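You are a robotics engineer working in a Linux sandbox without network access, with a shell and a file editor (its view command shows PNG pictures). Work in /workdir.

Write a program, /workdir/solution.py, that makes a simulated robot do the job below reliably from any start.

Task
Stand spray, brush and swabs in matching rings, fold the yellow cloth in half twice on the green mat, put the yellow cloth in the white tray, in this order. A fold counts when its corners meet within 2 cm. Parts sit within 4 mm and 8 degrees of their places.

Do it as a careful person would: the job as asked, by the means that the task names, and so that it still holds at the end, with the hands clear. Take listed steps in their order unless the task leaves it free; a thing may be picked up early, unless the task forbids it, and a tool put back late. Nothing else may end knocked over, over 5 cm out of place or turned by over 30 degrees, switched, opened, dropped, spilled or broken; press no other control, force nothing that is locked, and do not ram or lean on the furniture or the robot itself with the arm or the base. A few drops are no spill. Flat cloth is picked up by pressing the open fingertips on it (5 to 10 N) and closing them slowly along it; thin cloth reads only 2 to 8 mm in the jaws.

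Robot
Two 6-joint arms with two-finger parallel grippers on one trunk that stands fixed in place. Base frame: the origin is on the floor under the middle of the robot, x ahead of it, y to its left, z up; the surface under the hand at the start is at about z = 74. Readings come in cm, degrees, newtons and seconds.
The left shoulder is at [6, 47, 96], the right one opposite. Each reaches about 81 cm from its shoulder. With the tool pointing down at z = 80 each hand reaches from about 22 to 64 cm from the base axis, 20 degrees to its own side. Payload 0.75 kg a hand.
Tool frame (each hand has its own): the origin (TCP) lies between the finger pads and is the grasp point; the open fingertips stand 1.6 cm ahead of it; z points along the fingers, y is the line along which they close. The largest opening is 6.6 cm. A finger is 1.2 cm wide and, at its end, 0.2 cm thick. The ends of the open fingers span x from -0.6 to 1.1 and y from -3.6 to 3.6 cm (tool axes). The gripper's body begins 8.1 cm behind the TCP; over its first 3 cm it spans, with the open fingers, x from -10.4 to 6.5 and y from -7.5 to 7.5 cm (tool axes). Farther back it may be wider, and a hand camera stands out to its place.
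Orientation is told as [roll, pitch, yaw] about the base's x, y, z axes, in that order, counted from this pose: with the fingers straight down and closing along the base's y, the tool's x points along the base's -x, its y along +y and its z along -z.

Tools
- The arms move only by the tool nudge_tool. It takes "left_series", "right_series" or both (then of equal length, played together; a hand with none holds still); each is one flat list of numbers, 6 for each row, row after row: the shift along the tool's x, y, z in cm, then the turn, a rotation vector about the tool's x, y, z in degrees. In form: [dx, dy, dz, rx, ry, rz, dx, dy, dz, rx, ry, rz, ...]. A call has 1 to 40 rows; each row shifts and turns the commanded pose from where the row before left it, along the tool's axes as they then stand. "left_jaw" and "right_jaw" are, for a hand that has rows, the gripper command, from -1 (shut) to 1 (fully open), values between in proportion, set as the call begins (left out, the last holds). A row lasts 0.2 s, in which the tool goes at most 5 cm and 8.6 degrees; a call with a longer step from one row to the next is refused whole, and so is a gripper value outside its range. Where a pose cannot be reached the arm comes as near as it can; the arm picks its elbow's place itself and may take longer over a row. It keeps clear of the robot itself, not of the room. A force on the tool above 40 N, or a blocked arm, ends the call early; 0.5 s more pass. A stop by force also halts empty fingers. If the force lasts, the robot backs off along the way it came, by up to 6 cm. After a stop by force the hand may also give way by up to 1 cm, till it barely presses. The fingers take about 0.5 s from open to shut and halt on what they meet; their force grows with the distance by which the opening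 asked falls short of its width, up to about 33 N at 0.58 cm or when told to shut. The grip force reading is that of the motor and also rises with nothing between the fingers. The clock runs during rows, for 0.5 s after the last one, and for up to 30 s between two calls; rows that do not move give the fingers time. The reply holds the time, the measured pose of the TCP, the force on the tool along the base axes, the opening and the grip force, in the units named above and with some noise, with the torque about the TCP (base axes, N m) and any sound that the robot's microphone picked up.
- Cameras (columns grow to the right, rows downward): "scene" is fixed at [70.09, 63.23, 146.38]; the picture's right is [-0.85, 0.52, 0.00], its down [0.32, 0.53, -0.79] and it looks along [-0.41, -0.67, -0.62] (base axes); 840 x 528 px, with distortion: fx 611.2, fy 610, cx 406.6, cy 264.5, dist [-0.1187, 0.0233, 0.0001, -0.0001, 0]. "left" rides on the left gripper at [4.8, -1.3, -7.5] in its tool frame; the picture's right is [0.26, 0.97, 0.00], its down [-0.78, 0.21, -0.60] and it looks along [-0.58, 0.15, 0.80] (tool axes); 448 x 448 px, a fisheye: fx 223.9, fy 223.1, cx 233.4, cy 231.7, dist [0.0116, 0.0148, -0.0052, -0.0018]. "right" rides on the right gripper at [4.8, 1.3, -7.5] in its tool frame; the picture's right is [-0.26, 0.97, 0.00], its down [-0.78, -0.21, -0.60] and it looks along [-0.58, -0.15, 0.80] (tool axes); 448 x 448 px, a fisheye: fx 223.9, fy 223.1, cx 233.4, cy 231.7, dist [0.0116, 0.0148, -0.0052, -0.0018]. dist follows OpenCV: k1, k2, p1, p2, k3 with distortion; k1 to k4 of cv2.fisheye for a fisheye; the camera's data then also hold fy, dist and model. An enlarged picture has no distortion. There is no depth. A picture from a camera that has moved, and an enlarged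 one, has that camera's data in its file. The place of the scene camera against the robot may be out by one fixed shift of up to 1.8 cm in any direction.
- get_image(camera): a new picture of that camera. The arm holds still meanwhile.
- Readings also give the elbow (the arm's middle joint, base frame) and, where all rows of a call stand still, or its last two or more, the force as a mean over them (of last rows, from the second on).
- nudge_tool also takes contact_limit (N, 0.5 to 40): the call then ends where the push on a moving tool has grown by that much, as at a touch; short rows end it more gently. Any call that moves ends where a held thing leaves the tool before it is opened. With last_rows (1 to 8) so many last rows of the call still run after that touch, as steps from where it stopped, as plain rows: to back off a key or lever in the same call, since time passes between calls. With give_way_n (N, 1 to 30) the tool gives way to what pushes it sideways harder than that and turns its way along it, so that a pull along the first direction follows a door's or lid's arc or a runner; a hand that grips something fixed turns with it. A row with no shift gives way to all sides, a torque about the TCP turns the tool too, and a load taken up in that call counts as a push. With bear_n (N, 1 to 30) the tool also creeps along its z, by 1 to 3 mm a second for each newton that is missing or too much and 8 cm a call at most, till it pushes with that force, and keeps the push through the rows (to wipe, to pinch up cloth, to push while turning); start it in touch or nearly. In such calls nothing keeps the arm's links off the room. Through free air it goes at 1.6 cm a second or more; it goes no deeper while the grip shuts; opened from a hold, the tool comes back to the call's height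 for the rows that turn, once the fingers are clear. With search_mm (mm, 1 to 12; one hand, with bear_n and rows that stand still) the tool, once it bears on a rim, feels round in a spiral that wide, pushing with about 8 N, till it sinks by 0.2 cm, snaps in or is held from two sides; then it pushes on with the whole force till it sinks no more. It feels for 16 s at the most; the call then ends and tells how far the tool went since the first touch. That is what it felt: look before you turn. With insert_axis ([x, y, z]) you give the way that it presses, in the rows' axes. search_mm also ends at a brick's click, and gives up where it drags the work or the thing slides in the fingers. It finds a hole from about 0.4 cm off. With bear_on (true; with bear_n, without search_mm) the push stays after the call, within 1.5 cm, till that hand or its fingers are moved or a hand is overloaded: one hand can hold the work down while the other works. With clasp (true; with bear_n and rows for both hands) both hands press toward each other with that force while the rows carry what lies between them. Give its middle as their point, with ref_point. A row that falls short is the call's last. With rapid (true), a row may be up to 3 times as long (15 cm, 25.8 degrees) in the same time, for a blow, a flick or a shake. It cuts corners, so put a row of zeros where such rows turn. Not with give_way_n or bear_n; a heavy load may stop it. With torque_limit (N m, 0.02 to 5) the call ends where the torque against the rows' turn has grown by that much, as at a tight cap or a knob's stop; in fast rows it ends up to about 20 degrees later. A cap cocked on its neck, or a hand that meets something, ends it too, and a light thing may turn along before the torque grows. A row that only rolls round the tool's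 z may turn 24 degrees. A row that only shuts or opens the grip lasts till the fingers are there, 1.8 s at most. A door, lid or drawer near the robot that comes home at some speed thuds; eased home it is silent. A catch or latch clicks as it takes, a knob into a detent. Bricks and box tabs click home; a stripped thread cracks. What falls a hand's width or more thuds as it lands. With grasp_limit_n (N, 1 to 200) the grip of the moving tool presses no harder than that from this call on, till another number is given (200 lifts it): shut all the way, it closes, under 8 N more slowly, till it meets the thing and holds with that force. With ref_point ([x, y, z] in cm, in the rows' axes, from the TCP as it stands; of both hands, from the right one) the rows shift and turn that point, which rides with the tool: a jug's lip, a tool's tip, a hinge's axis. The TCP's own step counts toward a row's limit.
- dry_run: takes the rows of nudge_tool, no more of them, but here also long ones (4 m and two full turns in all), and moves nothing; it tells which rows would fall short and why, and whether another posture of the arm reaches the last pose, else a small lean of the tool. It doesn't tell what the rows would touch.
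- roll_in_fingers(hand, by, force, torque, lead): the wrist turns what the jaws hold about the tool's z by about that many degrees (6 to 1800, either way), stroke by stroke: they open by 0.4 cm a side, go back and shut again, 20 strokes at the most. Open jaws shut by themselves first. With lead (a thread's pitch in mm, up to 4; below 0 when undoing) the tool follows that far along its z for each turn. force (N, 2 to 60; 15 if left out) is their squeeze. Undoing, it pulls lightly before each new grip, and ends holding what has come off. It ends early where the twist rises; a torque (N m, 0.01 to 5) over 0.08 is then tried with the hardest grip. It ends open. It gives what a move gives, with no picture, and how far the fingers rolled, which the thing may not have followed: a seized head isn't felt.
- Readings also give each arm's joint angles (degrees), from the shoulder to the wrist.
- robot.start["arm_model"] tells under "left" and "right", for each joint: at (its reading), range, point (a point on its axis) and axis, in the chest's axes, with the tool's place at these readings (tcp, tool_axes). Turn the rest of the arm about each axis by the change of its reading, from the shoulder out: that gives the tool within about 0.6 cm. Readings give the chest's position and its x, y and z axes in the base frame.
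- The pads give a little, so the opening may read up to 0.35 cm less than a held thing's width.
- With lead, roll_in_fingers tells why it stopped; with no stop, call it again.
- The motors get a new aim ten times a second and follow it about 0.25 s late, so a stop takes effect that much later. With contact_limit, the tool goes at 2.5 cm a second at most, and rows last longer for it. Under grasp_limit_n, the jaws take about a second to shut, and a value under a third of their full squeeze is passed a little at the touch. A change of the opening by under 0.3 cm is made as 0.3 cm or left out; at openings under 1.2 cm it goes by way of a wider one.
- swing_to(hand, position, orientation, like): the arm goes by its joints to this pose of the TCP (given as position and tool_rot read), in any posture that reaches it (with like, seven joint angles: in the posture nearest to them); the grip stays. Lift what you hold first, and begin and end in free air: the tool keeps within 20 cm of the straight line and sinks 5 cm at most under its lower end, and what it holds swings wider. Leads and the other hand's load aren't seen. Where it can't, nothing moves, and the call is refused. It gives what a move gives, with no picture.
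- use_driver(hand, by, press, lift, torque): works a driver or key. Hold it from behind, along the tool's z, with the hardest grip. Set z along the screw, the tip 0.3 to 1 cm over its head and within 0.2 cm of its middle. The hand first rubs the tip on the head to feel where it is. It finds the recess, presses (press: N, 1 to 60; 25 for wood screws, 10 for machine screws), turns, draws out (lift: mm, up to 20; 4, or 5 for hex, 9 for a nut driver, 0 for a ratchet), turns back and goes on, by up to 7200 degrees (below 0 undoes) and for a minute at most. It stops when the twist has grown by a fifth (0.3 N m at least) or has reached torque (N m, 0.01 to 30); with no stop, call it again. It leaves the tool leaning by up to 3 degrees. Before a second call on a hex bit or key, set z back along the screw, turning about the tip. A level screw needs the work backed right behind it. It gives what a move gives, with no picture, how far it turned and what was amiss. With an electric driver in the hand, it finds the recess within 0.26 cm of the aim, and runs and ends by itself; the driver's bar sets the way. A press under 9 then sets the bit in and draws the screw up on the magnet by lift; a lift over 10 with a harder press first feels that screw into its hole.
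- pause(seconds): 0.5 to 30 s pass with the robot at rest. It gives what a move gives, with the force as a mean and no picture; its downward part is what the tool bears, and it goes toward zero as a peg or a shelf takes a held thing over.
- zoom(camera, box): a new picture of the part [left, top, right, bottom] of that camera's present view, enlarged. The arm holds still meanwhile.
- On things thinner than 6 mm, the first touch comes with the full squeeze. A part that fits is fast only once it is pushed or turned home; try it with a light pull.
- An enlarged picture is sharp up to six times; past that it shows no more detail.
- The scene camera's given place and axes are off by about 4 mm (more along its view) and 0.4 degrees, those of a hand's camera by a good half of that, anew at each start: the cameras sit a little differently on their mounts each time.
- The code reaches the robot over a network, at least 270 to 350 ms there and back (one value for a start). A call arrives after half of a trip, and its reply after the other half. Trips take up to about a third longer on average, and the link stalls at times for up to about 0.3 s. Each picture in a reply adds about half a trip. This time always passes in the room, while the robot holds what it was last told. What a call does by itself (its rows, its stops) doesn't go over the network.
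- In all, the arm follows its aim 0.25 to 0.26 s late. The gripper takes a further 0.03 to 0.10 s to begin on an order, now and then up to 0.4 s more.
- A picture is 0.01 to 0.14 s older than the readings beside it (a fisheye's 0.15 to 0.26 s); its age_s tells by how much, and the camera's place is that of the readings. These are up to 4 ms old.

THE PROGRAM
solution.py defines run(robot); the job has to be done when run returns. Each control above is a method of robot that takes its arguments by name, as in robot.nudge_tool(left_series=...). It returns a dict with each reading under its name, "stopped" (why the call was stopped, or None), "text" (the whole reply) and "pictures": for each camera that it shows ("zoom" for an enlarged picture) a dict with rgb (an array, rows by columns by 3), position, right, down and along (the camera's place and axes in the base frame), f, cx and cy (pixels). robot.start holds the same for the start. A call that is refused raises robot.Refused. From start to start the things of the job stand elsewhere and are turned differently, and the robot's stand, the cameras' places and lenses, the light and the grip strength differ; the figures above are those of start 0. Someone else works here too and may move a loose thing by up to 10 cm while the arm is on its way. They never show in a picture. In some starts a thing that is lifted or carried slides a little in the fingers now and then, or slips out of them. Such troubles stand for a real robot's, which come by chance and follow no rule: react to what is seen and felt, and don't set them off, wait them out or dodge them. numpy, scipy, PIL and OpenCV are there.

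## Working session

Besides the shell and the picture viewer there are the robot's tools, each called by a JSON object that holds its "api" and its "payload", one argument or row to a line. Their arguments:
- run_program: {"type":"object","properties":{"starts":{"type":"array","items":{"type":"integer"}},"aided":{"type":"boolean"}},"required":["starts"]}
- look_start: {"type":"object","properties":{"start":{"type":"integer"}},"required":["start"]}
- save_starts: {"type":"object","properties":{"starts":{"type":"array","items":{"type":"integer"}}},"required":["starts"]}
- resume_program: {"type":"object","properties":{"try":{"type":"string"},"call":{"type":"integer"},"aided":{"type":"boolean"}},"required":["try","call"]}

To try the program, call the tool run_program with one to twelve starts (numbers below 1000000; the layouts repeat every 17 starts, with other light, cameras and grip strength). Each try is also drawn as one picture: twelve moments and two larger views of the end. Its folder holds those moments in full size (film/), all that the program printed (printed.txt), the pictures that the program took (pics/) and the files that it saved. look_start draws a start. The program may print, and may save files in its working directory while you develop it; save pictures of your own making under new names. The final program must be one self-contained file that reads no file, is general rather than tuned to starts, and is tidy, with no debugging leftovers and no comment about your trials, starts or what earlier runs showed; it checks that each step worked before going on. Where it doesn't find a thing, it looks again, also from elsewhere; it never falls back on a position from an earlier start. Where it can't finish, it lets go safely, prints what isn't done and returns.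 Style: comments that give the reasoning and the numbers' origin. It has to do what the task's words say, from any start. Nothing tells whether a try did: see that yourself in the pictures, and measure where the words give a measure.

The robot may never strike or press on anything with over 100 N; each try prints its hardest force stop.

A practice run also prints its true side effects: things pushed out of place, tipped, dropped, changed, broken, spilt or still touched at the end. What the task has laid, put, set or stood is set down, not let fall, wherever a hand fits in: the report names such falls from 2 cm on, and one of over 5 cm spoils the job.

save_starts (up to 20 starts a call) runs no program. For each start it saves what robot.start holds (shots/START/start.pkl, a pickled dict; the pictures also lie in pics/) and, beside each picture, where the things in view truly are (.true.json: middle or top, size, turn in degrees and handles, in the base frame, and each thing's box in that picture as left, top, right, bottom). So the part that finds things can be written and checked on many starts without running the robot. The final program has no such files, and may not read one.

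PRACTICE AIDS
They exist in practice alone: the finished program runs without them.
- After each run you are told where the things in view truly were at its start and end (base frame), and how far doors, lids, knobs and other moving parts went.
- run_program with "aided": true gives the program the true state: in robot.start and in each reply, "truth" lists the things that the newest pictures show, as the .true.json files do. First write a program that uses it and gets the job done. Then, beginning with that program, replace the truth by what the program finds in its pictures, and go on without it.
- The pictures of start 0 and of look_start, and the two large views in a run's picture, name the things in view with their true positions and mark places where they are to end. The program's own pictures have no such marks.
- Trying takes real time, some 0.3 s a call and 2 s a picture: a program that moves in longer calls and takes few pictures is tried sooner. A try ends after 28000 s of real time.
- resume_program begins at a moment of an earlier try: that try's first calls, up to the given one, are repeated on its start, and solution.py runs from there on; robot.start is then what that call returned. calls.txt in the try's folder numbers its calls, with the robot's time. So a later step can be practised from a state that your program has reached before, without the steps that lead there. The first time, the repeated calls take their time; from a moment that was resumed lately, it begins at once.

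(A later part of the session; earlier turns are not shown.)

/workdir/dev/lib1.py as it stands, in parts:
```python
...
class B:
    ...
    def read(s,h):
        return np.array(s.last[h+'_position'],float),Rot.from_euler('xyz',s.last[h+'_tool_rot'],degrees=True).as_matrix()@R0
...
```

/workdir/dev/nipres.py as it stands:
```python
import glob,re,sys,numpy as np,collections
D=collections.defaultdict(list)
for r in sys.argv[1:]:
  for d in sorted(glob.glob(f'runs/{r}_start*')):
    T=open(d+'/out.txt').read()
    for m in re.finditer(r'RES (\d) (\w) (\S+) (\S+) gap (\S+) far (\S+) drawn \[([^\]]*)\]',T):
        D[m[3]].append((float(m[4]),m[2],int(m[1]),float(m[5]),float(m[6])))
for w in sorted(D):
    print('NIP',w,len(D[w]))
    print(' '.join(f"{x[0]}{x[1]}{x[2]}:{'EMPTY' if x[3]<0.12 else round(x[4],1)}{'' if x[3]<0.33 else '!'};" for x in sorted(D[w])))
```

{"api": "run_program", "payload": {
  "starts": [1054,1072,1090,1108,1126,1144,1162,1180,1198,1216,1234,1252],
  "aided": true
}}

```text
start 1054: the program ran to its end; ended at 121 s after 60 calls; force stops 0; side effects: none; picture: runs/055_start1054/film.png
truly, at the start (base frame, cm): screen spray middle [61.4, -45.0, 79.6], turned 40.0 degrees; dust brush middle [69.0, -16.5, 78.2], turned 88.0 degrees; swab tube middle [67.9, -31.0, 78.0], turned -88.0 degrees; yellow cloth middle [46.0, 7.0, 74.3], its own corners [[27.6, 22.0, 74.3], [31.1, -10.2, 74.3], [63.3, -7.4, 74.3], [59.8, 24.8, 74.3]], 100% lying open; green mat top [47.3, 8.0, 74.2], turned 90.0 degrees; white tray top [39.1, -25.0, 74.4], turned 90.0 degrees; battery cell middle [42.8, -43.0, 75.5], turned 90.0 degrees; battery cell middle [46.8, -43.0, 75.5], turned -90.0 degrees; battery cell middle [38.8, -43.0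, 75.5], turned 90.0 degrees; battery cell middle [50.8, -43.0, 75.5], turned -90.0 degrees; cell rest middle [44.8, -43.0, 74.5], turned -90.0 degrees; white tray middle [41.8, -25.0, 75.7], turned -90.0 degrees; battery cell middle [34.8, -43.0, 75.5], turned -90.0 degrees; battery cell middle [54.8, -43.0, 75.5], turned 90.0 degrees; lower battery shell middle [44.8, -64.0, 74.6], turned -90.0 degrees; upper battery shell middle [56.3, -64.0, 74.7], turned -90.0 degrees
truly, at the end (base frame, cm): screen spray middle [61.4, -45.0, 79.6], turned 40.0 degrees; dust brush middle [69.0, -16.5, 78.2], turned 88.0 degrees; swab tube middle [67.9, -31.0, 78.0], turned -88.0 degrees; yellow cloth middle [39.0, 5.6, 75.1], its own corners [[29.4, 21.6, 74.3], [32.5, -9.7, 74.3], [46.8, -10.1, 74.3], [46.0, 21.6, 74.3]], 51% lying open; green mat top [47.3, 8.0, 74.2], turned 90.0 degrees; white tray top [39.1, -25.0, 74.4], turned 90.0 degrees; white tray middle [41.8, -25.0, 75.7], turned -90.0 degrees; battery cell middle [42.8, -43.0, 75.5], turned 90.0 degrees; battery cell middle [46.8, -43.0, 75.5], turned -90.0 degrees; cell rest middle [44.8, -43.0, 74.5], turned -90.0 degrees; battery cell middle [38.8, -43.0, 75.5], turned 90.0 degrees; battery cell middle [50.8, -43.0, 75.5], turned -90.0 degrees; battery cell middle [34.8, -43.0, 75.5], turned -90.0 degrees; battery cell middle [54.8, -43.0, 75.5], turned 90.0 degrees; port board middle [48.8, 58.8, 75.6], turned -90.0 degrees; loudspeaker middle [54.7, 58.8, 75.7], turned -90.0 degrees

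start 1072: the program ran to its end; ended at 119 s after 60 calls; force stops 0; side effects: none; picture: runs/055_start1072/film.png
truly, at the start (base frame, cm): screen spray middle [67.2, -24.4, 79.6], turned -13.0 degrees; dust brush middle [61.3, -25.4, 78.2], turned -84.0 degrees; swab tube middle [62.6, -31.8, 78.0], turned 173.0 degrees; yellow cloth middle [46.0, 10.0, 74.3], its own corners [[29.6, 26.9, 74.3], [29.3, -5.4, 74.3], [61.6, -6.2, 74.3], [61.8, 26.1, 74.3]], 100% lying open; green mat top [47.3, 8.0, 74.2], turned 90.0 degrees; white tray top [39.1, -25.0, 74.4], turned 90.0 degrees; minus contact middle [35.6, -83.1, 75.5], turned -90.0 degrees; bridge contact middle [42.2, -83.1, 75.5], turned -90.0 degrees; contact rest middle [44.8, -85.5, 74.5], turned -90.0 degrees; lower battery shell middle [44.8, -64.0, 74.6], turned -90.0 degrees; upper battery shell middle [56.3, -64.0, 74.7], turned -90.0 degrees; white tray middle [41.8, -25.0, 75.7], turned -90.0 degrees; battery cell middle [34.8, -43.0, 75.5], turned -90.0 degrees; battery cell middle [38.8, -43.0, 75.5], turned 90.0 degrees
truly, at the end (base frame, cm): screen spray middle [67.2, -24.4, 79.6], turned -13.0 degrees; dust brush middle [61.3, -25.4, 78.2], turned -84.0 degrees; swab tube middle [62.6, -31.8, 78.0], turned 173.0 degrees; yellow cloth middle [39.2, 10.2, 75.2], its own corners [[31.8, 27.0, 74.3], [29.9, -4.8, 74.3], [46.8, -5.8, 74.3], [45.3, 26.3, 74.3]], 53% lying open; green mat top [47.3, 8.0, 74.2], turned 90.0 degrees; white tray top [39.1, -25.0, 74.4], turned 90.0 degrees; white tray middle [41.8, -25.0, 75.7], turned -90.0 degrees; port board middle [48.8, 58.8, 75.6], turned -90.0 degrees; loudspeaker middle [54.7, 58.8, 75.7], turned -90.0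 degrees; battery cell middle [42.8, -43.0, 75.5], turned 90.0 degrees; battery cell middle [46.8, -43.0, 75.5], turned -90.0 degrees; battery cell middle [38.8, -43.0, 75.5], turned 90.0 degrees; cell rest middle [44.8, -43.0, 74.5], turned -90.0 degrees; battery cell middle [50.8, -43.0, 75.5], turned -90.0 degrees; battery cell middle [34.8, -43.0, 75.5], turned -90.0 degrees; module rest middle [53.3, 63.0, 74.7], turned -90.0 degrees

start 1090: the program ran to its end; ended at 129 s after 61 calls; force stops 0; side effects: none; picture: runs/055_start1090/film.png
truly, at the start (base frame, cm): screen spray middle [71.4, -23.9, 79.6], turned 0.0 degrees; dust brush middle [58.7, -35.9, 78.2], turned -178.0 degrees; swab tube middle [58.8, -26.3, 78.0], turned -145.0 degrees; yellow cloth middle [50.5, -1.5, 74.3], its own corners [[31.9, 13.1, 74.3], [35.9, -18.9, 74.3], [68.0, -15.5, 74.3], [64.0, 16.5, 74.3]], 100% lying open; green mat top [47.3, -2.0, 74.2], turned 90.0 degrees; white tray top [39.1, -35.0, 74.4], turned 90.0 degrees; white tray middle [41.8, -35.0, 75.7], turned -90.0 degrees; battery cell middle [38.8, -53.0, 75.5], turned 90.0 degrees; battery cell middle [42.8, -53.0, 75.5], turned 90.0 degrees; battery cell middle [34.8, -53.0, 75.5], turned -90.0 degrees; battery cell middle [46.8, -53.0, 75.5], turned -90.0 degrees; cell rest middle [44.8, -53.0, 74.5], turned -90.0 degrees; battery cell middle [50.8, -53.0, 75.5], turned -90.0 degrees; battery cell middle [54.8, -53.0, 75.5], turned 90.0 degrees; lower battery shell middle [44.8, -74.0, 74.6], turned -90.0 degrees; upper battery shell middle [56.3, -74.0, 74.7], turned -90.0 degrees
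truly, at the end (base frame, cm): screen spray middle [71.4, -23.9, 79.6], turned 0.0 degrees; dust brush middle [58.7, -35.9, 78.2], turned -178.0 degrees; swab tube middle [58.8, -26.3, 78.0], turned -145.0 degrees; yellow cloth middle [44.0, -3.0, 74.9], its own corners [[31.3, 12.4, 74.3], [36.2, -18.5, 74.3], [52.0, -19.4, 74.3], [57.6, 12.1, 74.3]], 67% lying open; green mat top [47.3, -2.0, 74.2], turned 90.0 degrees; white tray top [39.1, -35.0, 74.4], turned 90.0 degrees; white tray middle [41.8, -35.0, 75.7], turned -90.0 degrees; battery cell middle [42.8, -53.0, 75.5], turned 90.0 degrees; cell rest middle [44.8, -53.0, 74.5], turned -90.0 degrees; battery cell middle [54.8, -53.0, 75.5], turned 90.0 degrees; port board middle [48.8, 48.8, 75.6], turned -90.0 degrees; battery cell middle [38.8, -53.0, 75.5], turned 90.0 degrees; loudspeaker middle [54.7, 48.8, 75.7], turned -90.0 degrees; battery cell middle [34.8, -53.0, 75.5], turned -90.0 degrees; module rest middle [53.3, 53.0, 74.7], turned -90.0 degrees; phone battery middle [48.7, 55.4, 75.7], turned -90.0 degrees

start 1108: the program ran to its end; ended at 125 s after 62 calls; force stops 0; side effects: none; picture: runs/055_start1108/film.png
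truly, at the start (base frame, cm): screen spray middle [63.0, -22.0, 79.6], turned 85.0 degrees; dust brush middle [58.3, -20.8, 78.2], turned 3.0 degrees; swab tube middle [67.3, -28.1, 78.0], turned 127.0 degrees; yellow cloth middle [45.0, 7.6, 74.3], its own corners [[26.7, 22.7, 74.3], [30.0, -9.4, 74.3], [62.2, -6.9, 74.3], [58.9, 25.3, 74.3]], 100% lying open; green mat top [47.3, 8.0, 74.2], turned 90.0 degrees; white tray top [39.1, -25.0, 74.4], turned 90.0 degrees; white tray middle [41.8, -25.0, 75.7], turned -90.0 degrees; battery cell middle [34.8, -43.0, 75.5], turned -90.0 degrees; battery cell middle [38.8, -43.0, 75.5], turned 90.0 degrees; battery cell middle [42.8, -43.0, 75.5], turned 90.0 degrees; battery cell middle [46.8, -43.0, 75.5], turned -90.0 degrees; cell rest middle [44.8, -43.0, 74.5], turned -90.0 degrees; battery cell middle [50.8, -43.0, 75.5], turned -90.0 degrees; battery cell middle [54.8, -43.0, 75.5], turned 90.0 degrees
truly, at the end (base frame, cm): screen spray middle [63.0, -22.0, 79.6], turned 85.0 degrees; dust brush middle [58.3, -20.8, 78.2], turned 3.0 degrees; swab tube middle [67.3, -28.1, 78.0], turned 127.0 degrees; yellow cloth middle [38.2, 6.7, 75.2], its own corners [[28.1, 22.6, 74.3], [30.6, -8.6, 74.3], [47.2, -8.6, 74.3], [43.9, 23.2, 74.3]], 53% lying open; green mat top [47.3, 8.0, 74.2], turned 90.0 degrees; white tray top [39.1, -25.0, 74.4], turned 90.0 degrees; white tray middle [41.8, -25.0, 75.7], turned -90.0 degrees; battery cell middle [42.8, -43.0, 75.5], turned 90.0 degrees; battery cell middle [46.8, -43.0, 75.5], turned -90.0 degrees; cell rest middle [44.8, -43.0, 74.5], turned -90.0 degrees; battery cell middle [38.8, -43.0, 75.5], turned 90.0 degrees; battery cell middle [50.8, -43.0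, 75.5], turned -90.0 degrees; battery cell middle [34.8, -43.0, 75.5], turned -90.0 degrees; battery cell middle [54.8, -43.0, 75.5], turned 90.0 degrees; port board middle [48.8, 58.8, 75.6], turned -90.0 degrees; loudspeaker middle [54.7, 58.8, 75.7], turned -90.0 degrees

start 1126: the program ran to its end; ended at 122 s after 60 calls; force stops 0; side effects: none; picture: runs/055_start1126/film.png
truly, at the start (base frame, cm): screen spray middle [63.7, -40.5, 79.6], turned -136.0 degrees; dust brush middle [59.7, -25.6, 78.2], turned -145.0 degrees; swab tube middle [68.8, -22.5, 78.0], turned -136.0 degrees; yellow cloth middle [47.5, 6.2, 74.3], its own corners [[29.7, 21.9, 74.3], [32.0, -10.4, 74.3], [64.2, -8.8, 74.3], [62.0, 23.4, 74.3]], 100% lying open; green mat top [47.3, 3.0, 74.2], turned 90.0 degrees; white tray top [39.1, -30.0, 74.4], turned 90.0 degrees; minus contact middle [35.6, -88.1, 75.5], turned -90.0 degrees; bridge contact middle [42.2, -88.1, 75.5], turned -90.0 degrees; lower battery shell middle [44.8, -69.0, 74.6], turned -90.0 degrees; contact rest middle [44.8, -90.5, 74.5], turned -90.0 degrees; battery cell middle [34.8, -48.0, 75.5], turned -90.0 degrees; upper battery shell middle [56.3, -69.0, 74.7], turned -90.0 degrees; battery cell middle [38.8, -48.0, 75.5], turned 90.0 degrees; white tray middle [41.8, -30.0, 75.7], turned -90.0 degrees; battery cell middle [42.8, -48.0, 75.5], turned 90.0 degrees; cell rest middle [44.8, -48.0, 74.5], turned -90.0 degrees
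truly, at the end (base frame, cm): screen spray middle [63.7, -40.5, 79.6], turned -136.0 degrees; dust brush middle [59.7, -25.6, 78.2], turned -145.0 degrees; swab tube middle [68.8, -22.5, 78.0], turned -136.0 degrees; yellow cloth middle [40.6, 5.9, 75.0], its own corners [[30.6, 21.7, 74.3], [33.5, -10.1, 74.3], [49.5, -9.7, 74.3], [49.8, 22.5, 74.3]], 58% lying open; green mat top [47.3, 3.0, 74.2], turned 90.0 degrees; white tray top [39.1, -30.0, 74.4], turned 90.0 degrees; white tray middle [41.8, -30.0, 75.7], turned -90.0 degrees; port board middle [48.8, 53.8, 75.6], turned -90.0 degrees; loudspeaker middle [54.7, 53.8, 75.7], turned -90.0 degrees; module rest middle [53.3, 58.0, 74.7], turned -90.0 degrees; phone battery middle [48.7, 60.4, 75.7], turned -90.0 degrees; battery cell middle [46.8, -48.0, 75.5], turned -90.0 degrees; battery cell middle [42.8, -48.0, 75.5], turned 90.0 degrees; cell rest middle [44.8, -48.0, 74.5], turned -90.0 degrees; battery cell middle [50.8, -48.0, 75.5], turned -90.0 degrees; battery cell middle [38.8, -48.0, 75.5], turned 90.0 degrees

start 1144: the program ran to its end; ended at 125 s after 60 calls; force stops 0; side effects: none; picture: runs/055_start1144/film.png
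truly, at the start (base frame, cm): screen spray middle [72.9, -24.1, 79.6], turned 88.0 degrees; dust brush middle [60.4, -28.3, 78.2], turned -36.0 degrees; swab tube middle [61.7, -41.7, 78.0], turned 133.0 degrees; yellow cloth middle [48.7, -3.0, 74.3], its own corners [[29.2, 10.5, 74.3], [35.2, -21.3, 74.3], [67.0, -16.0, 74.3], [61.1, 15.8, 74.3]], 100% lying open; green mat top [47.3, -2.0, 74.2], turned 90.0 degrees; white tray top [39.1, -35.0, 74.4], turned 90.0 degrees; minus contact middle [35.6, -93.1, 75.5], turned -90.0 degrees; bridge contact middle [42.2, -93.1, 75.5], turned -90.0 degrees; lower battery shell middle [44.8, -74.0, 74.6], turned -90.0 degrees; contact rest middle [44.8, -95.5, 74.5], turned -90.0 degrees; battery cell middle [34.8, -53.0, 75.5], turned -90.0 degrees; battery cell middle [38.8, -53.0, 75.5], turned 90.0 degrees; battery cell middle [42.8, -53.0, 75.5], turned 90.0 degrees
truly, at the end (base frame, cm): screen spray middle [72.9, -24.1, 79.6], turned 88.0 degrees; dust brush middle [60.4, -28.3, 78.2], turned -36.0 degrees; swab tube middle [61.7, -41.7, 78.0], turned 133.0 degrees; yellow cloth middle [41.0, -4.8, 75.1], its own corners [[30.6, 10.3, 74.3], [35.5, -20.6, 74.3], [51.0, -19.3, 74.3], [45.2, 12.1, 74.3]], 49% lying open; green mat top [47.3, -2.0, 74.2], turned 90.0 degrees; white tray top [39.1, -35.0, 74.4], turned 90.0 degrees; white tray middle [41.8, -35.0, 75.7], turned -90.0 degrees; battery cell middle [46.8, -53.0, 75.5], turned -90.0 degrees; battery cell middle [42.8, -53.0, 75.5], turned 90.0 degrees; cell rest middle [44.8, -53.0, 74.5], turned -90.0 degrees; battery cell middle [50.8, -53.0, 75.5], turned -90.0 degrees; battery cell middle [38.8, -53.0, 75.5], turned 90.0 degrees; battery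 cell middle [54.8, -53.0, 75.5], turned 90.0 degrees; battery cell middle [34.8, -53.0, 75.5], turned -90.0 degrees; port board middle [48.8, 48.8, 75.6], turned -90.0 degrees; loudspeaker middle [54.7, 48.8, 75.7], turned -90.0 degrees

start 1162: the program ran to its end; ended at 123 s after 61 calls; force stops 0; side effects: none; picture: runs/055_start1162/film.png
truly, at the start (base frame, cm): screen spray middle [61.7, -24.2, 79.6], turned 8.0 degrees; dust brush middle [62.6, -29.8, 78.2], turned 40.0 degrees; swab tube middle [70.8, -25.1, 78.0], turned -26.0 degrees; yellow cloth middle [49.1, 4.6, 74.3], its own corners [[30.7, 19.5, 74.3], [34.2, -12.6, 74.3], [66.4, -9.7, 74.3], [62.9, 22.4, 74.3]], 100% lying open; green mat top [47.3, 8.0, 74.2], turned 90.0 degrees; white tray top [39.1, -25.0, 74.4], turned 90.0 degrees; minus contact middle [35.6, -83.1, 75.5], turned -90.0 degrees; bridge contact middle [42.2, -83.1, 75.5], turned -90.0 degrees; contact rest middle [44.8, -85.5, 74.5], turned -90.0 degrees; lower battery shell middle [44.8, -64.0, 74.6], turned -90.0 degrees; upper battery shell middle [56.3, -64.0, 74.7], turned -90.0 degrees; battery cell middle [34.8, -43.0, 75.5], turned -90.0 degrees; battery cell middle [38.8, -43.0, 75.5], turned 90.0 degrees; white tray middle [41.8, -25.0, 75.7], turned -90.0 degrees; battery cell middle [42.8, -43.0, 75.5], turned 90.0 degrees
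truly, at the end (base frame, cm): screen spray middle [61.7, -24.2, 79.6], turned 8.0 degrees; dust brush middle [62.6, -29.8, 78.2], turned 40.0 degrees; swab tube middle [70.8, -25.1, 78.0], turned -26.0 degrees; yellow cloth middle [42.0, 4.1, 75.1], its own corners [[31.6, 19.3, 74.4], [35.6, -12.2, 74.3], [51.4, -10.7, 74.3], [46.8, 20.8, 74.5]], 51% lying open; green mat top [47.3, 8.0, 74.2], turned 90.0 degrees; white tray top [39.1, -25.0, 74.4], turned 90.0 degrees; white tray middle [41.8, -25.0, 75.7], turned -90.0 degrees; battery cell middle [46.8, -43.0, 75.5], turned -90.0 degrees; battery cell middle [42.8, -43.0, 75.5], turned 90.0 degrees; battery cell middle [50.8, -43.0, 75.5], turned -90.0 degrees; cell rest middle [44.8, -43.0, 74.5], turned -90.0 degrees; battery cell middle [38.8, -43.0, 75.5], turned 90.0 degrees; battery cell middle [54.8, -43.0, 75.5], turned 90.0 degrees; battery cell middle [34.8, -43.0, 75.5], turned -90.0 degrees; port board middle [48.8, 58.8, 75.6], turned -90.0 degrees

start 1180: the program ran to its end; ended at 120 s after 61 calls; force stops 0; side effects: none; picture: runs/055_start1180/film.png
truly, at the start (base frame, cm): screen spray middle [67.1, -28.9, 79.6], turned -89.0 degrees; dust brush middle [61.1, -39.8, 78.2], turned 88.0 degrees; swab tube middle [60.5, -25.8, 78.0], turned -92.0 degrees; yellow cloth middle [49.2, 7.8, 74.3], its own corners [[32.6, 24.6, 74.3], [32.7, -7.7, 74.3], [65.0, -8.3, 74.3], [64.9, 24.0, 74.3]], 100% lying open; green mat top [47.3, 8.0, 74.2], turned 90.0 degrees; white tray top [39.1, -25.0, 74.4], turned 90.0 degrees; white tray middle [41.8, -25.0, 75.7], turned -90.0 degrees; battery cell middle [38.8, -43.0, 75.5], turned 90.0 degrees; battery cell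 middle [42.8, -43.0, 75.5], turned 90.0 degrees; battery cell middle [34.8, -43.0, 75.5], turned -90.0 degrees; battery cell middle [46.8, -43.0, 75.5], turned -90.0 degrees; cell rest middle [44.8, -43.0, 74.5], turned -90.0 degrees; battery cell middle [50.8, -43.0, 75.5], turned -90.0 degrees; battery cell middle [54.8, -43.0, 75.5], turned 90.0 degrees; lower battery shell middle [44.8, -64.0, 74.6], turned -90.0 degrees; upper battery shell middle [56.3, -64.0, 74.7], turned -90.0 degrees
truly, at the end (base frame, cm): screen spray middle [67.1, -28.9, 79.6], turned -89.0 degrees; dust brush middle [61.1, -39.8, 78.2], turned 88.0 degrees; swab tube middle [60.5, -25.8, 78.0], turned -92.0 degrees; yellow cloth middle [43.4, 8.3, 75.1], its own corners [[33.2, 24.5, 74.3], [33.7, -7.7, 74.3], [53.9, -6.7, 74.3], [48.2, 24.9, 74.3]], 59% lying open; green mat top [47.3, 8.0, 74.2], turned 90.0 degrees; white tray middle [41.8, -25.0, 75.7], turned -90.0 degrees; battery cell middle [50.8, -43.0, 75.5], turned -90.0 degrees; battery cell middle [46.8, -43.0, 75.5], turned -90.0 degrees; battery cell middle [54.8, -43.0, 75.5], turned 90.0 degrees; cell rest middle [44.8, -43.0, 74.5], turned -90.0 degrees; battery cell middle [42.8, -43.0, 75.5], turned 90.0 degrees; battery cell middle [34.8, -43.0, 75.5], turned -90.0 degrees; module rest middle [53.3, 63.0, 74.7], turned -90.0 degrees; phone battery middle [48.7, 65.4, 75.7], turned -90.0 degrees

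start 1198: the program ran to its end; ended at 118 s after 60 calls; force stops 0; side effects: none; picture: runs/055_start1198/film.png
truly, at the start (base frame, cm): screen spray middle [59.1, -27.2, 79.6], turned 175.0 degrees; dust brush middle [71.4, -20.6, 78.2], turned 16.0 degrees; swab tube middle [63.7, -17.4, 78.0], turned 33.0 degrees; yellow cloth middle [46.0, 5.9, 74.3], its own corners [[28.0, 21.3, 74.3], [30.7, -10.9, 74.3], [62.9, -8.9, 74.3], [60.3, 23.3, 74.3]], 100% lying open; green mat top [47.3, 8.0, 74.2], turned 90.0 degrees; white tray top [39.1, -25.0, 74.4], turned 90.0 degrees; battery cell middle [38.8, -43.0, 75.5], turned 90.0 degrees; white tray middle [41.8, -25.0, 75.7], turned -90.0 degrees; battery cell middle [34.8, -43.0, 75.5], turned -90.0 degrees; battery cell middle [42.8, -43.0, 75.5], turned 90.0 degrees; battery cell middle [46.8, -43.0, 75.5], turned -90.0 degrees; cell rest middle [44.8, -43.0, 74.5], turned -90.0 degrees; battery cell middle [50.8, -43.0, 75.5], turned -90.0 degrees; battery cell middle [54.8, -43.0, 75.5], turned 90.0 degrees; lower battery shell middle [44.8, -64.0, 74.6], turned -90.0 degrees; upper battery shell middle [56.3, -64.0, 74.7], turned -90.0 degrees
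truly, at the end (base frame, cm): screen spray middle [59.1, -27.2, 79.6], turned 175.0 degrees; dust brush middle [71.4, -20.6, 78.2], turned 16.0 degrees; swab tube middle [63.7, -17.4, 78.0], turned 33.0 degrees; yellow cloth middle [38.7, 5.1, 75.2], its own corners [[29.0, 20.9, 74.3], [31.2, -10.4, 74.3], [46.9, -10.4, 74.3], [45.0, 21.7, 74.3]], 51% lying open; green mat top [47.3, 8.0, 74.2], turned 90.0 degrees; white tray middle [41.8, -25.0, 75.7], turned -90.0 degrees; battery cell middle [42.8, -43.0, 75.5], turned 90.0 degrees; battery cell middle [38.8, -43.0, 75.5], turned 90.0 degrees; battery cell middle [46.8, -43.0, 75.5], turned -90.0 degrees; cell rest middle [44.8, -43.0, 74.5], turned -90.0 degrees; battery cell middle [34.8, -43.0, 75.5], turned -90.0 degrees; battery cell middle [50.8, -43.0, 75.5], turned -90.0 degrees; battery cell middle [54.8, -43.0, 75.5], turned 90.0 degrees; port board middle [48.8, 58.8, 75.6], turned -90.0 degrees; loudspeaker middle [54.7, 58.8, 75.7], turned -90.0 degrees

start 1216: the program ran to its end; ended at 125 s after 60 calls; force stops 0; side effects: none; picture: runs/055_start1216/film.png
truly, at the start (base frame, cm): screen spray middle [60.0, -22.8, 79.6], turned 149.0 degrees; dust brush middle [60.8, -35.2, 78.2], turned -93.0 degrees; swab tube middle [68.4, -33.7, 78.0], turned -13.0 degrees; yellow cloth middle [45.0, 10.9, 74.3], its own corners [[26.7, 25.9, 74.3], [30.1, -6.2, 74.3], [62.2, -3.5, 74.3], [58.8, 28.6, 74.3]], 100% lying open; green mat top [47.3, 8.0, 74.2], turned 90.0 degrees; white tray top [39.1, -25.0, 74.4], turned 90.0 degrees; battery cell middle [34.8, -43.0, 75.5], turned -90.0 degrees; battery cell middle [38.8, -43.0, 75.5], turned 90.0 degrees; battery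 cell middle [42.8, -43.0, 75.5], turned 90.0 degrees; white tray middle [41.8, -25.0, 75.7], turned -90.0 degrees; battery cell middle [46.8, -43.0, 75.5], turned -90.0 degrees; cell rest middle [44.8, -43.0, 74.5], turned -90.0 degrees; battery cell middle [50.8, -43.0, 75.5], turned -90.0 degrees; battery cell middle [54.8, -43.0, 75.5], turned 90.0 degrees
truly, at the end (base frame, cm): screen spray middle [60.0, -22.8, 79.6], turned 149.0 degrees; dust brush middle [60.8, -35.2, 78.2], turned -93.0 degrees; swab tube middle [68.4, -33.7, 78.0], turned -13.0 degrees; yellow cloth middle [39.2, 9.8, 75.1], its own corners [[28.1, 26.0, 74.3], [30.9, -5.5, 74.3], [45.4, -6.5, 74.3], [48.4, 25.4, 74.3]], 58% lying open; green mat top [47.3, 8.0, 74.2], turned 90.0 degrees; white tray top [39.1, -25.0, 74.4], turned 90.0 degrees; white tray middle [41.8, -25.0, 75.7], turned -90.0 degrees; port board middle [48.8, 58.8, 75.6], turned -90.0 degrees; loudspeaker middle [54.7, 58.8, 75.7], turned -90.0 degrees; battery cell middle [42.8, -43.0, 75.5], turned 90.0 degrees; battery cell middle [46.8, -43.0, 75.5], turned -90.0 degrees; battery cell middle [38.8, -43.0, 75.5], turned 90.0 degrees; cell rest middle [44.8, -43.0, 74.5], turned -90.0 degrees; battery cell middle [50.8, -43.0, 75.5], turned -90.0 degrees; battery cell middle [34.8, -43.0, 75.5], turned -90.0 degrees; module rest middle [53.3, 63.0, 74.7], turned -90.0 degrees

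start 1234: the program ran to its end; ended at 130 s after 60 calls; force stops 0; side effects: none; picture: runs/055_start1234/film.png
truly, at the start (base frame, cm): screen spray middle [68.1, -14.7, 79.6], turned 152.0 degrees; dust brush middle [72.3, -28.3, 78.2], turned -13.0 degrees; swab tube middle [62.2, -30.9, 78.0], turned -96.0 degrees; yellow cloth middle [45.4, 7.4, 74.3], its own corners [[27.6, 23.0, 74.3], [29.9, -9.2, 74.3], [62.2, -7.6, 74.3], [59.8, 24.7, 74.3]], 100% lying open; green mat top [47.3, 8.0, 74.2], turned 90.0 degrees; white tray top [39.1, -25.0, 74.4], turned 90.0 degrees; minus contact middle [35.6, -83.1, 75.5], turned -90.0 degrees; bridge contact middle [42.2, -83.1, 75.5], turned -90.0 degrees; contact rest middle [44.8, -85.5, 74.5], turned -90.0 degrees; lower battery shell middle [44.8, -64.0, 74.6], turned -90.0 degrees; upper battery shell middle [56.3, -64.0, 74.7], turned -90.0 degrees; battery cell middle [34.8, -43.0, 75.5], turned -90.0 degrees; white tray middle [41.8, -25.0, 75.7], turned -90.0 degrees; battery cell middle [38.8, -43.0, 75.5], turned 90.0 degrees; battery cell middle [42.8, -43.0, 75.5], turned 90.0 degrees
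truly, at the end (base frame, cm): screen spray middle [68.1, -14.7, 79.6], turned 152.0 degrees; dust brush middle [72.3, -28.3, 78.2], turned -13.0 degrees; swab tube middle [62.2, -30.9, 78.0], turned -96.0 degrees; yellow cloth middle [39.4, 6.7, 74.8], its own corners [[28.8, 23.3, 74.3], [30.0, -8.7, 74.3], [47.5, -9.7, 74.3], [51.1, 22.0, 74.3]], 65% lying open; green mat top [47.3, 8.0, 74.2], turned 90.0 degrees; white tray top [39.1, -25.0, 74.4], turned 90.0 degrees; white tray middle [41.8, -25.0, 75.7], turned -90.0 degrees; battery cell middle [42.8, -43.0, 75.5], turned 90.0 degrees; battery cell middle [46.8, -43.0, 75.5], turned -90.0 degrees; battery cell middle [38.8, -43.0, 75.5], turned 90.0 degrees; cell rest middle [44.8, -43.0, 74.5], turned -90.0 degrees; battery cell middle [50.8, -43.0, 75.5], turned -90.0 degrees; battery cell middle [34.8, -43.0, 75.5], turned -90.0 degrees; battery cell middle [54.8, -43.0, 75.5], turned 90.0 degrees; port board middle [48.8, 58.8, 75.6], turned -90.0 degrees; loudspeaker middle [54.7, 58.8, 75.7], turned -90.0 degrees

start 1252: the program ran to its end; ended at 132 s after 64 calls; force stops 0; side effects: none; picture: runs/055_start1252/film.png
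truly, at the start (base frame, cm): screen spray middle [59.4, -21.9, 79.6], turned -11.0 degrees; dust brush middle [61.1, -36.8, 78.2], turned 155.0 degrees; swab tube middle [58.9, -27.8, 78.0], turned -26.0 degrees; yellow cloth middle [45.3, 7.2, 74.3], its own corners [[26.5, 21.6, 74.3], [31.0, -10.4, 74.3], [63.0, -6.6, 74.3], [58.5, 25.4, 74.3]], 100% lying open; green mat top [47.3, 8.0, 74.2], turned 90.0 degrees; white tray top [39.1, -25.0, 74.4], turned 90.0 degrees; minus contact middle [35.6, -83.1, 75.5], turned -90.0 degrees; bridge contact middle [42.2, -83.1, 75.5], turned -90.0 degrees; contact rest middle [44.8, -85.5, 74.5], turned -90.0 degrees; lower battery shell middle [44.8, -64.0, 74.6], turned -90.0 degrees; upper battery shell middle [56.3, -64.0, 74.7], turned -90.0 degrees; battery cell middle [34.8, -43.0, 75.5], turned -90.0 degrees
truly, at the end (base frame, cm): screen spray middle [59.4, -21.9, 79.6], turned -11.0 degrees; dust brush middle [61.1, -36.8, 78.2], turned 155.0 degrees; swab tube middle [58.9, -27.8, 78.0], turned -26.0 degrees; yellow cloth middle [37.1, 6.1, 75.1], its own corners [[27.2, 21.6, 74.4], [30.9, -9.8, 74.3], [49.3, -8.0, 74.3], [40.1, 22.8, 74.3]], 53% lying open; green mat top [47.3, 8.0, 74.2], turned 90.0 degrees; white tray top [39.1, -25.0, 74.4], turned 90.0 degrees; white tray middle [41.8, -25.0, 75.7], turned -90.0 degrees; battery cell middle [46.8, -43.0, 75.5], turned -90.0 degrees; battery cell middle [42.8, -43.0, 75.5], turned 90.0 degrees; cell rest middle [44.8, -43.0, 74.5], turned -90.0 degrees; battery cell middle [50.8, -43.0, 75.5], turned -90.0 degrees; battery cell middle [38.8, -43.0, 75.5], turned 90.0 degrees; battery cell middle [54.8, -43.0, 75.5], turned 90.0 degrees; battery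 cell middle [34.8, -43.0, 75.5], turned -90.0 degrees; port board middle [48.8, 58.8, 75.6], turned -90.0 degrees; loudspeaker middle [54.7, 58.8, 75.7], turned -90.0 degrees
```

```bash
cd /workdir; python3 dev/nipres.py 055; grep -h Error runs/055_start*/out.txt | cut -c1-300 | head -3
```

```text
NIP 3.75 32
-0.65l2:-0.8; -0.56l2:EMPTY; -0.45r1:-1.1; -0.42l0:-1.4; -0.39r3:-1.7; -0.38l1:-1.3; -0.35l3:EMPTY; -0.29l3:-1.8; -0.28l3:EMPTY; -0.23l1:-1.1; -0.04l0:-1.8; -0.02r0:-1.8; -0.01l3:-2.2; -0.0r3:-1.8; 0.01l0:-1.8; 0.02l1:-1.3; 0.1r1:-1.3; 0.2r2:EMPTY; 0.23r2:-2.3; 0.25r3:-1.9; 0.26r1:-1.3; 0.36l2:-2.9; 0.4l2:-2.2; 0.41r0:-1.2; 0.44l1:EMPTY; 0.44r0:-1.8; 0.52r1:-1.2; 0.58r2:-2.1; 0.59r0:EMPTY; 0.59r2:-2.4; 0.7l0:EMPTY; 0.73r3:-2.1;
NIP 4.4 32
-0.78r2:-0.7; -0.74r2:-0.7; -0.72l3:-0.6; -0.65r3:-0.5; -0.59l0:-1.5; -0.44r0:-1.5; -0.44r1:-1.0; -0.4r2:-0.6; -0.3r3:-0.6; -0.24r0:-1.9; -0.21l1:-1.1; -0.18r1:-1.2; -0.13r3:-2.6; -0.12l2:-0.9; -0.09l0:-1.5; 0.04r3:-1.8; 0.07r0:-1.8; 0.11l1:-1.2; 0.13l0:-1.7; 0.18r0:-1.4; 0.2r1:-2.1!; 0.2r2:-2.0; 0.23l3:EMPTY; 0.24l3:-2.1; 0.27r1:-1.1; 0.35l2:-2.5; 0.38l3:-1.9; 0.44l2:-2.2; 0.46l2:-2.3; 0.47l0:-1.6; 0.51l1:-2.8; 0.55l1:-2.5;
NIP 5.1 32
-0.76l3:-0.8; -0.65r2:-0.6; -0.64l0:-0.2; -0.62r0:0.1; -0.59l3:-0.7; -0.58l1:0.1; -0.53r2:-0.6; -0.46l0:-0.3; -0.41l2:-1.4; -0.4r1:-1.6; -0.36r3:-0.8; -0.35l1:-2.7; -0.26l1:-0.0; -0.26l2:-2.3; -0.03l0:-0.2; 0.0l2:-2.5; 0.0l3:-3.4; 0.03r1:-2.7; 0.09l2:-2.3; 0.09r2:-0.8; 0.15l0:-1.4; 0.16r1:-2.6; 0.26r0:-1.4; 0.28r3:-2.5; 0.38l1:-2.8; 0.4l3:-1.9; 0.47r2:-0.7; 0.48r1:-2.5!; 0.49r0:-2.8; 0.59r0:-2.9; 0.59r3:-2.8!; 0.71r3:-3.2;
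```

```bash
cd /workdir; for r in 046 047 048 050; do echo "run $r: $(grep -h -o 'bias=([^)]*)' $(ls -d runs/${r}_start* | head -1)/solution.py | head -1)"; for d in runs/${r}_start*; do grep -E ' lips' $d/out.txt | head -2 | sed -E 's/.*lips (l|r)[a-z]* \[ *([-0-9.]+) +([-0-9.]+) *\] \[ *([-0-9.]+) +([-0-9.]+) +([-0-9.]+).*/\1 \3 (\5 \6)/' | tr '\n' ' '; echo -n '| '; done; echo; done 2>&1 | cut -c1-700; grep -n 'NIP\b' dev/sol_048.py | cut -c1-200
```

```text
run 046: bias=((0, 0)
l 0. (0.2 -0.1) r 0.4 (0.1 0.5) | l 0. (0.3 0.2) r 0.3 (0.1 0.2) | l 2.8 (2.9 2.1) r -0.1 (0.2 0.2) | l 0.1 (0.1 0.) r -2.6 (2.5 1.6) | l 0.1 (0.2 0.2) r 0.2 (0.1 0.) | l -2.6 (2.4 1.) r -2.4 (2.5 1.8) | l 3.1 (3.3 2.6) r 3. (0.1 2.9) | #32 t=64   lips left None #35 t=68   lips right None | l 0.1 (0.1 -0.2) r -2.9 (2.8 1.3) | l 0.1 (0.2 -0.3) r -0. (0.1 -0.2) | l 2.8 (2.9 1.9) r 0. (0.2 0.3) | l 0.3 (0.1 0.) r -2.8 (2.7 1.4) | 
run 047: bias=((0, 0)
l 0. (0.3 -0.3) r 0.2 (0.1 0.4) | l 0. (0.3 0.1) r 0. (0.1 -0.1) | l 3. (0.1 2.2) r 0.9 (0.2 0.2) | l 0. (0.1 0.) r -2.6 (2.6 1.6) | l 0.1 (0.3 0.4) r 0.4 (0.2 0.1) | l -2.7 (2.5 0.8) r -2.7 (2.6 2.1) | l 3.1 (0.2 2.6) r 2.7 (0.1 2.7) | l -3. (0.2 -0.4) r 4.1 (-0. 2.3) | l -0. (0.1 -0.3) r 0.2 (0.1 -2.7) | l 0.1 (0.2 -0.5) r 0.1 (0.1 -0.1) | l 2.8 (0.1 1.7) r -0.3 (0.2 0.3) | l 0.1 (0.2 -0.2) r -2.7 (2.7 1.7) | 
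run 048: bias=(0, 0)
l 0. (0.2 0.1) r 0. (0.1 0.1) | l 0. (3.3 0.6) r 0. (0.1 -0.1) | l 0. (3.3 -5.3) r 0. (-0. -0.3) | l 0. (0.2 -0.2) r 0. (0.1 0.) | l 0. (0.2 -0.2) r 0. (0.1 -0.2) | l 0. (0.8 -1.3) r 0. (0.1 -0.1) | l 0. (0.1 -0.6) r 0. (0.1 0.1) | l 0. (0.1 -0.7) r 0. (0.1 -1.1) | l 0. (0.2 -0.2) r 0. (0.1 0.1) | l 0. (0.2 -0.1) r 0. (0.1 0.1) | l 0. (0.2 -0.9) r 0. (0. 0.3) | | 
run 050: bias=(0, 0)
l 0.1 (0.2 -0.1) r 0. (0.1 0.3) | l 3.6 (0.1 1.9) r -0.1 (0.2 0.2) | l -3.5 (3.3 0.7) r 0.3 (0. -0.4) | l 0.1 (0.2 0.) r -0.1 (0.1 0.) | l 3.6 (0.1 1.5) r 1.9 (0.4 0.5) | l 0.6 (0.3 -1.6) r 0.2 (0.1 0.6) | l 0. (0.2 -0.4) r 0.2 (0.1 0.1) | l 3.4 (0.1 1.7) r -0.2 (0.2 0.2) | l 0. (0.2 -0.2) r 0. (0.1 0.5) | l -3.1 (3. -0.1) r 0.1 (-0. -0.4) | l -1.6 (1.4 -2.1) r -0.1 (0. -0.4) | l -0.1 (0.2 -0.3) r 0. (0.1 -0.1) | 
1555:NIP = 3.75           # fingers this far apart raise one ridge; from farther apart it may rise beside their middle
1595:            spot = middle + out * ((rim - middle) @ out - inset) - along * NIP / 2
1597:            room = clearance(t.pose(t.middle(NIP), t.axes), NIP, self.bench.obstacles())
1608:                            for hand, side, rim in zip(hands, sides, rims)], NIP, 7.0, shut=True)
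1618:        self.press(touches, NIP, 8)   # the task's 5 to 10 N
1621:        P('NIP', [t.hand.opening for t in touches])  # dbg
```

```bash
cd /workdir; python3 - <<'E'
import glob,re,numpy as np
R=[]
for r in ('047','050'):
  for d in sorted(glob.glob(f'runs/{r}_start*')):
    for n,m in enumerate(re.finditer(r'lips (\w)\w+ \[([^\]]*)\] \[([^\]]*)\]',open(d+'/out.txt').read())):
        a=np.array(m[2].split(),float); b=np.array(m[3].split(),float)
        if len(b)==4: R.append((a[1],*b[1:],m[1]=='l',n//2))
R=np.array(R)
print(len(R))
for x in sorted(R[R[:,0]>0.55].tolist()): print(*np.round(x[:4],1),'rl'[int(x[4])]+str(int(x[5])),end=' | ')
q=R[abs(R[:,0])<0.45]; print(); print(len(q),np.percentile(q[:,2],[0,5,50,95,100]),np.percentile(q[:,3],[0,5,50,95,100]))
E
```

```text
118
0.6 0.1 -0.3 -0.5 l2 | 0.6 0.2 -1.3 -1.6 l1 | 0.6 0.2 -0.8 -1.3 r1 | 0.6 0.3 -1.6 -2.2 l0 | 0.6 0.3 -1.4 -2.0 r2 | 0.7 0.2 -0.9 -1.2 r1 | 0.7 0.3 -1.0 -1.4 l2 | 0.8 0.2 -0.3 -0.7 l2 | 0.8 0.2 -0.3 -0.4 l1 | 0.9 0.1 0.0 -0.5 r1 | 0.9 0.2 0.2 -0.1 r0 | 1.1 0.0 -0.2 -0.2 r1 | 1.1 0.1 0.3 0.2 r1 | 1.1 0.2 -0.1 -0.0 r1 | 1.3 0.1 0.5 0.6 r2 | 1.9 0.4 0.5 -1.0 r0 | 2.0 0.1 0.5 0.7 r2 | 2.1 0.3 0.7 -0.4 r1 | 2.7 0.1 2.7 2.5 r0 | 2.8 0.1 1.7 1.8 l0 | 3.0 0.1 2.2 2.3 l0 | 3.1 0.2 2.6 2.2 l0 | 3.4 0.1 1.7 1.7 l0 | 3.6 0.1 1.5 1.5 l0 | 3.6 0.1 1.9 1.7 l0 | 4.1 -0.0 2.3 2.9 r0 | 
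77 [-3.1 -1.6 -0.2  0.4  0.6] [-3.7  -2.24 -0.3   0.2   0.5 ]
```

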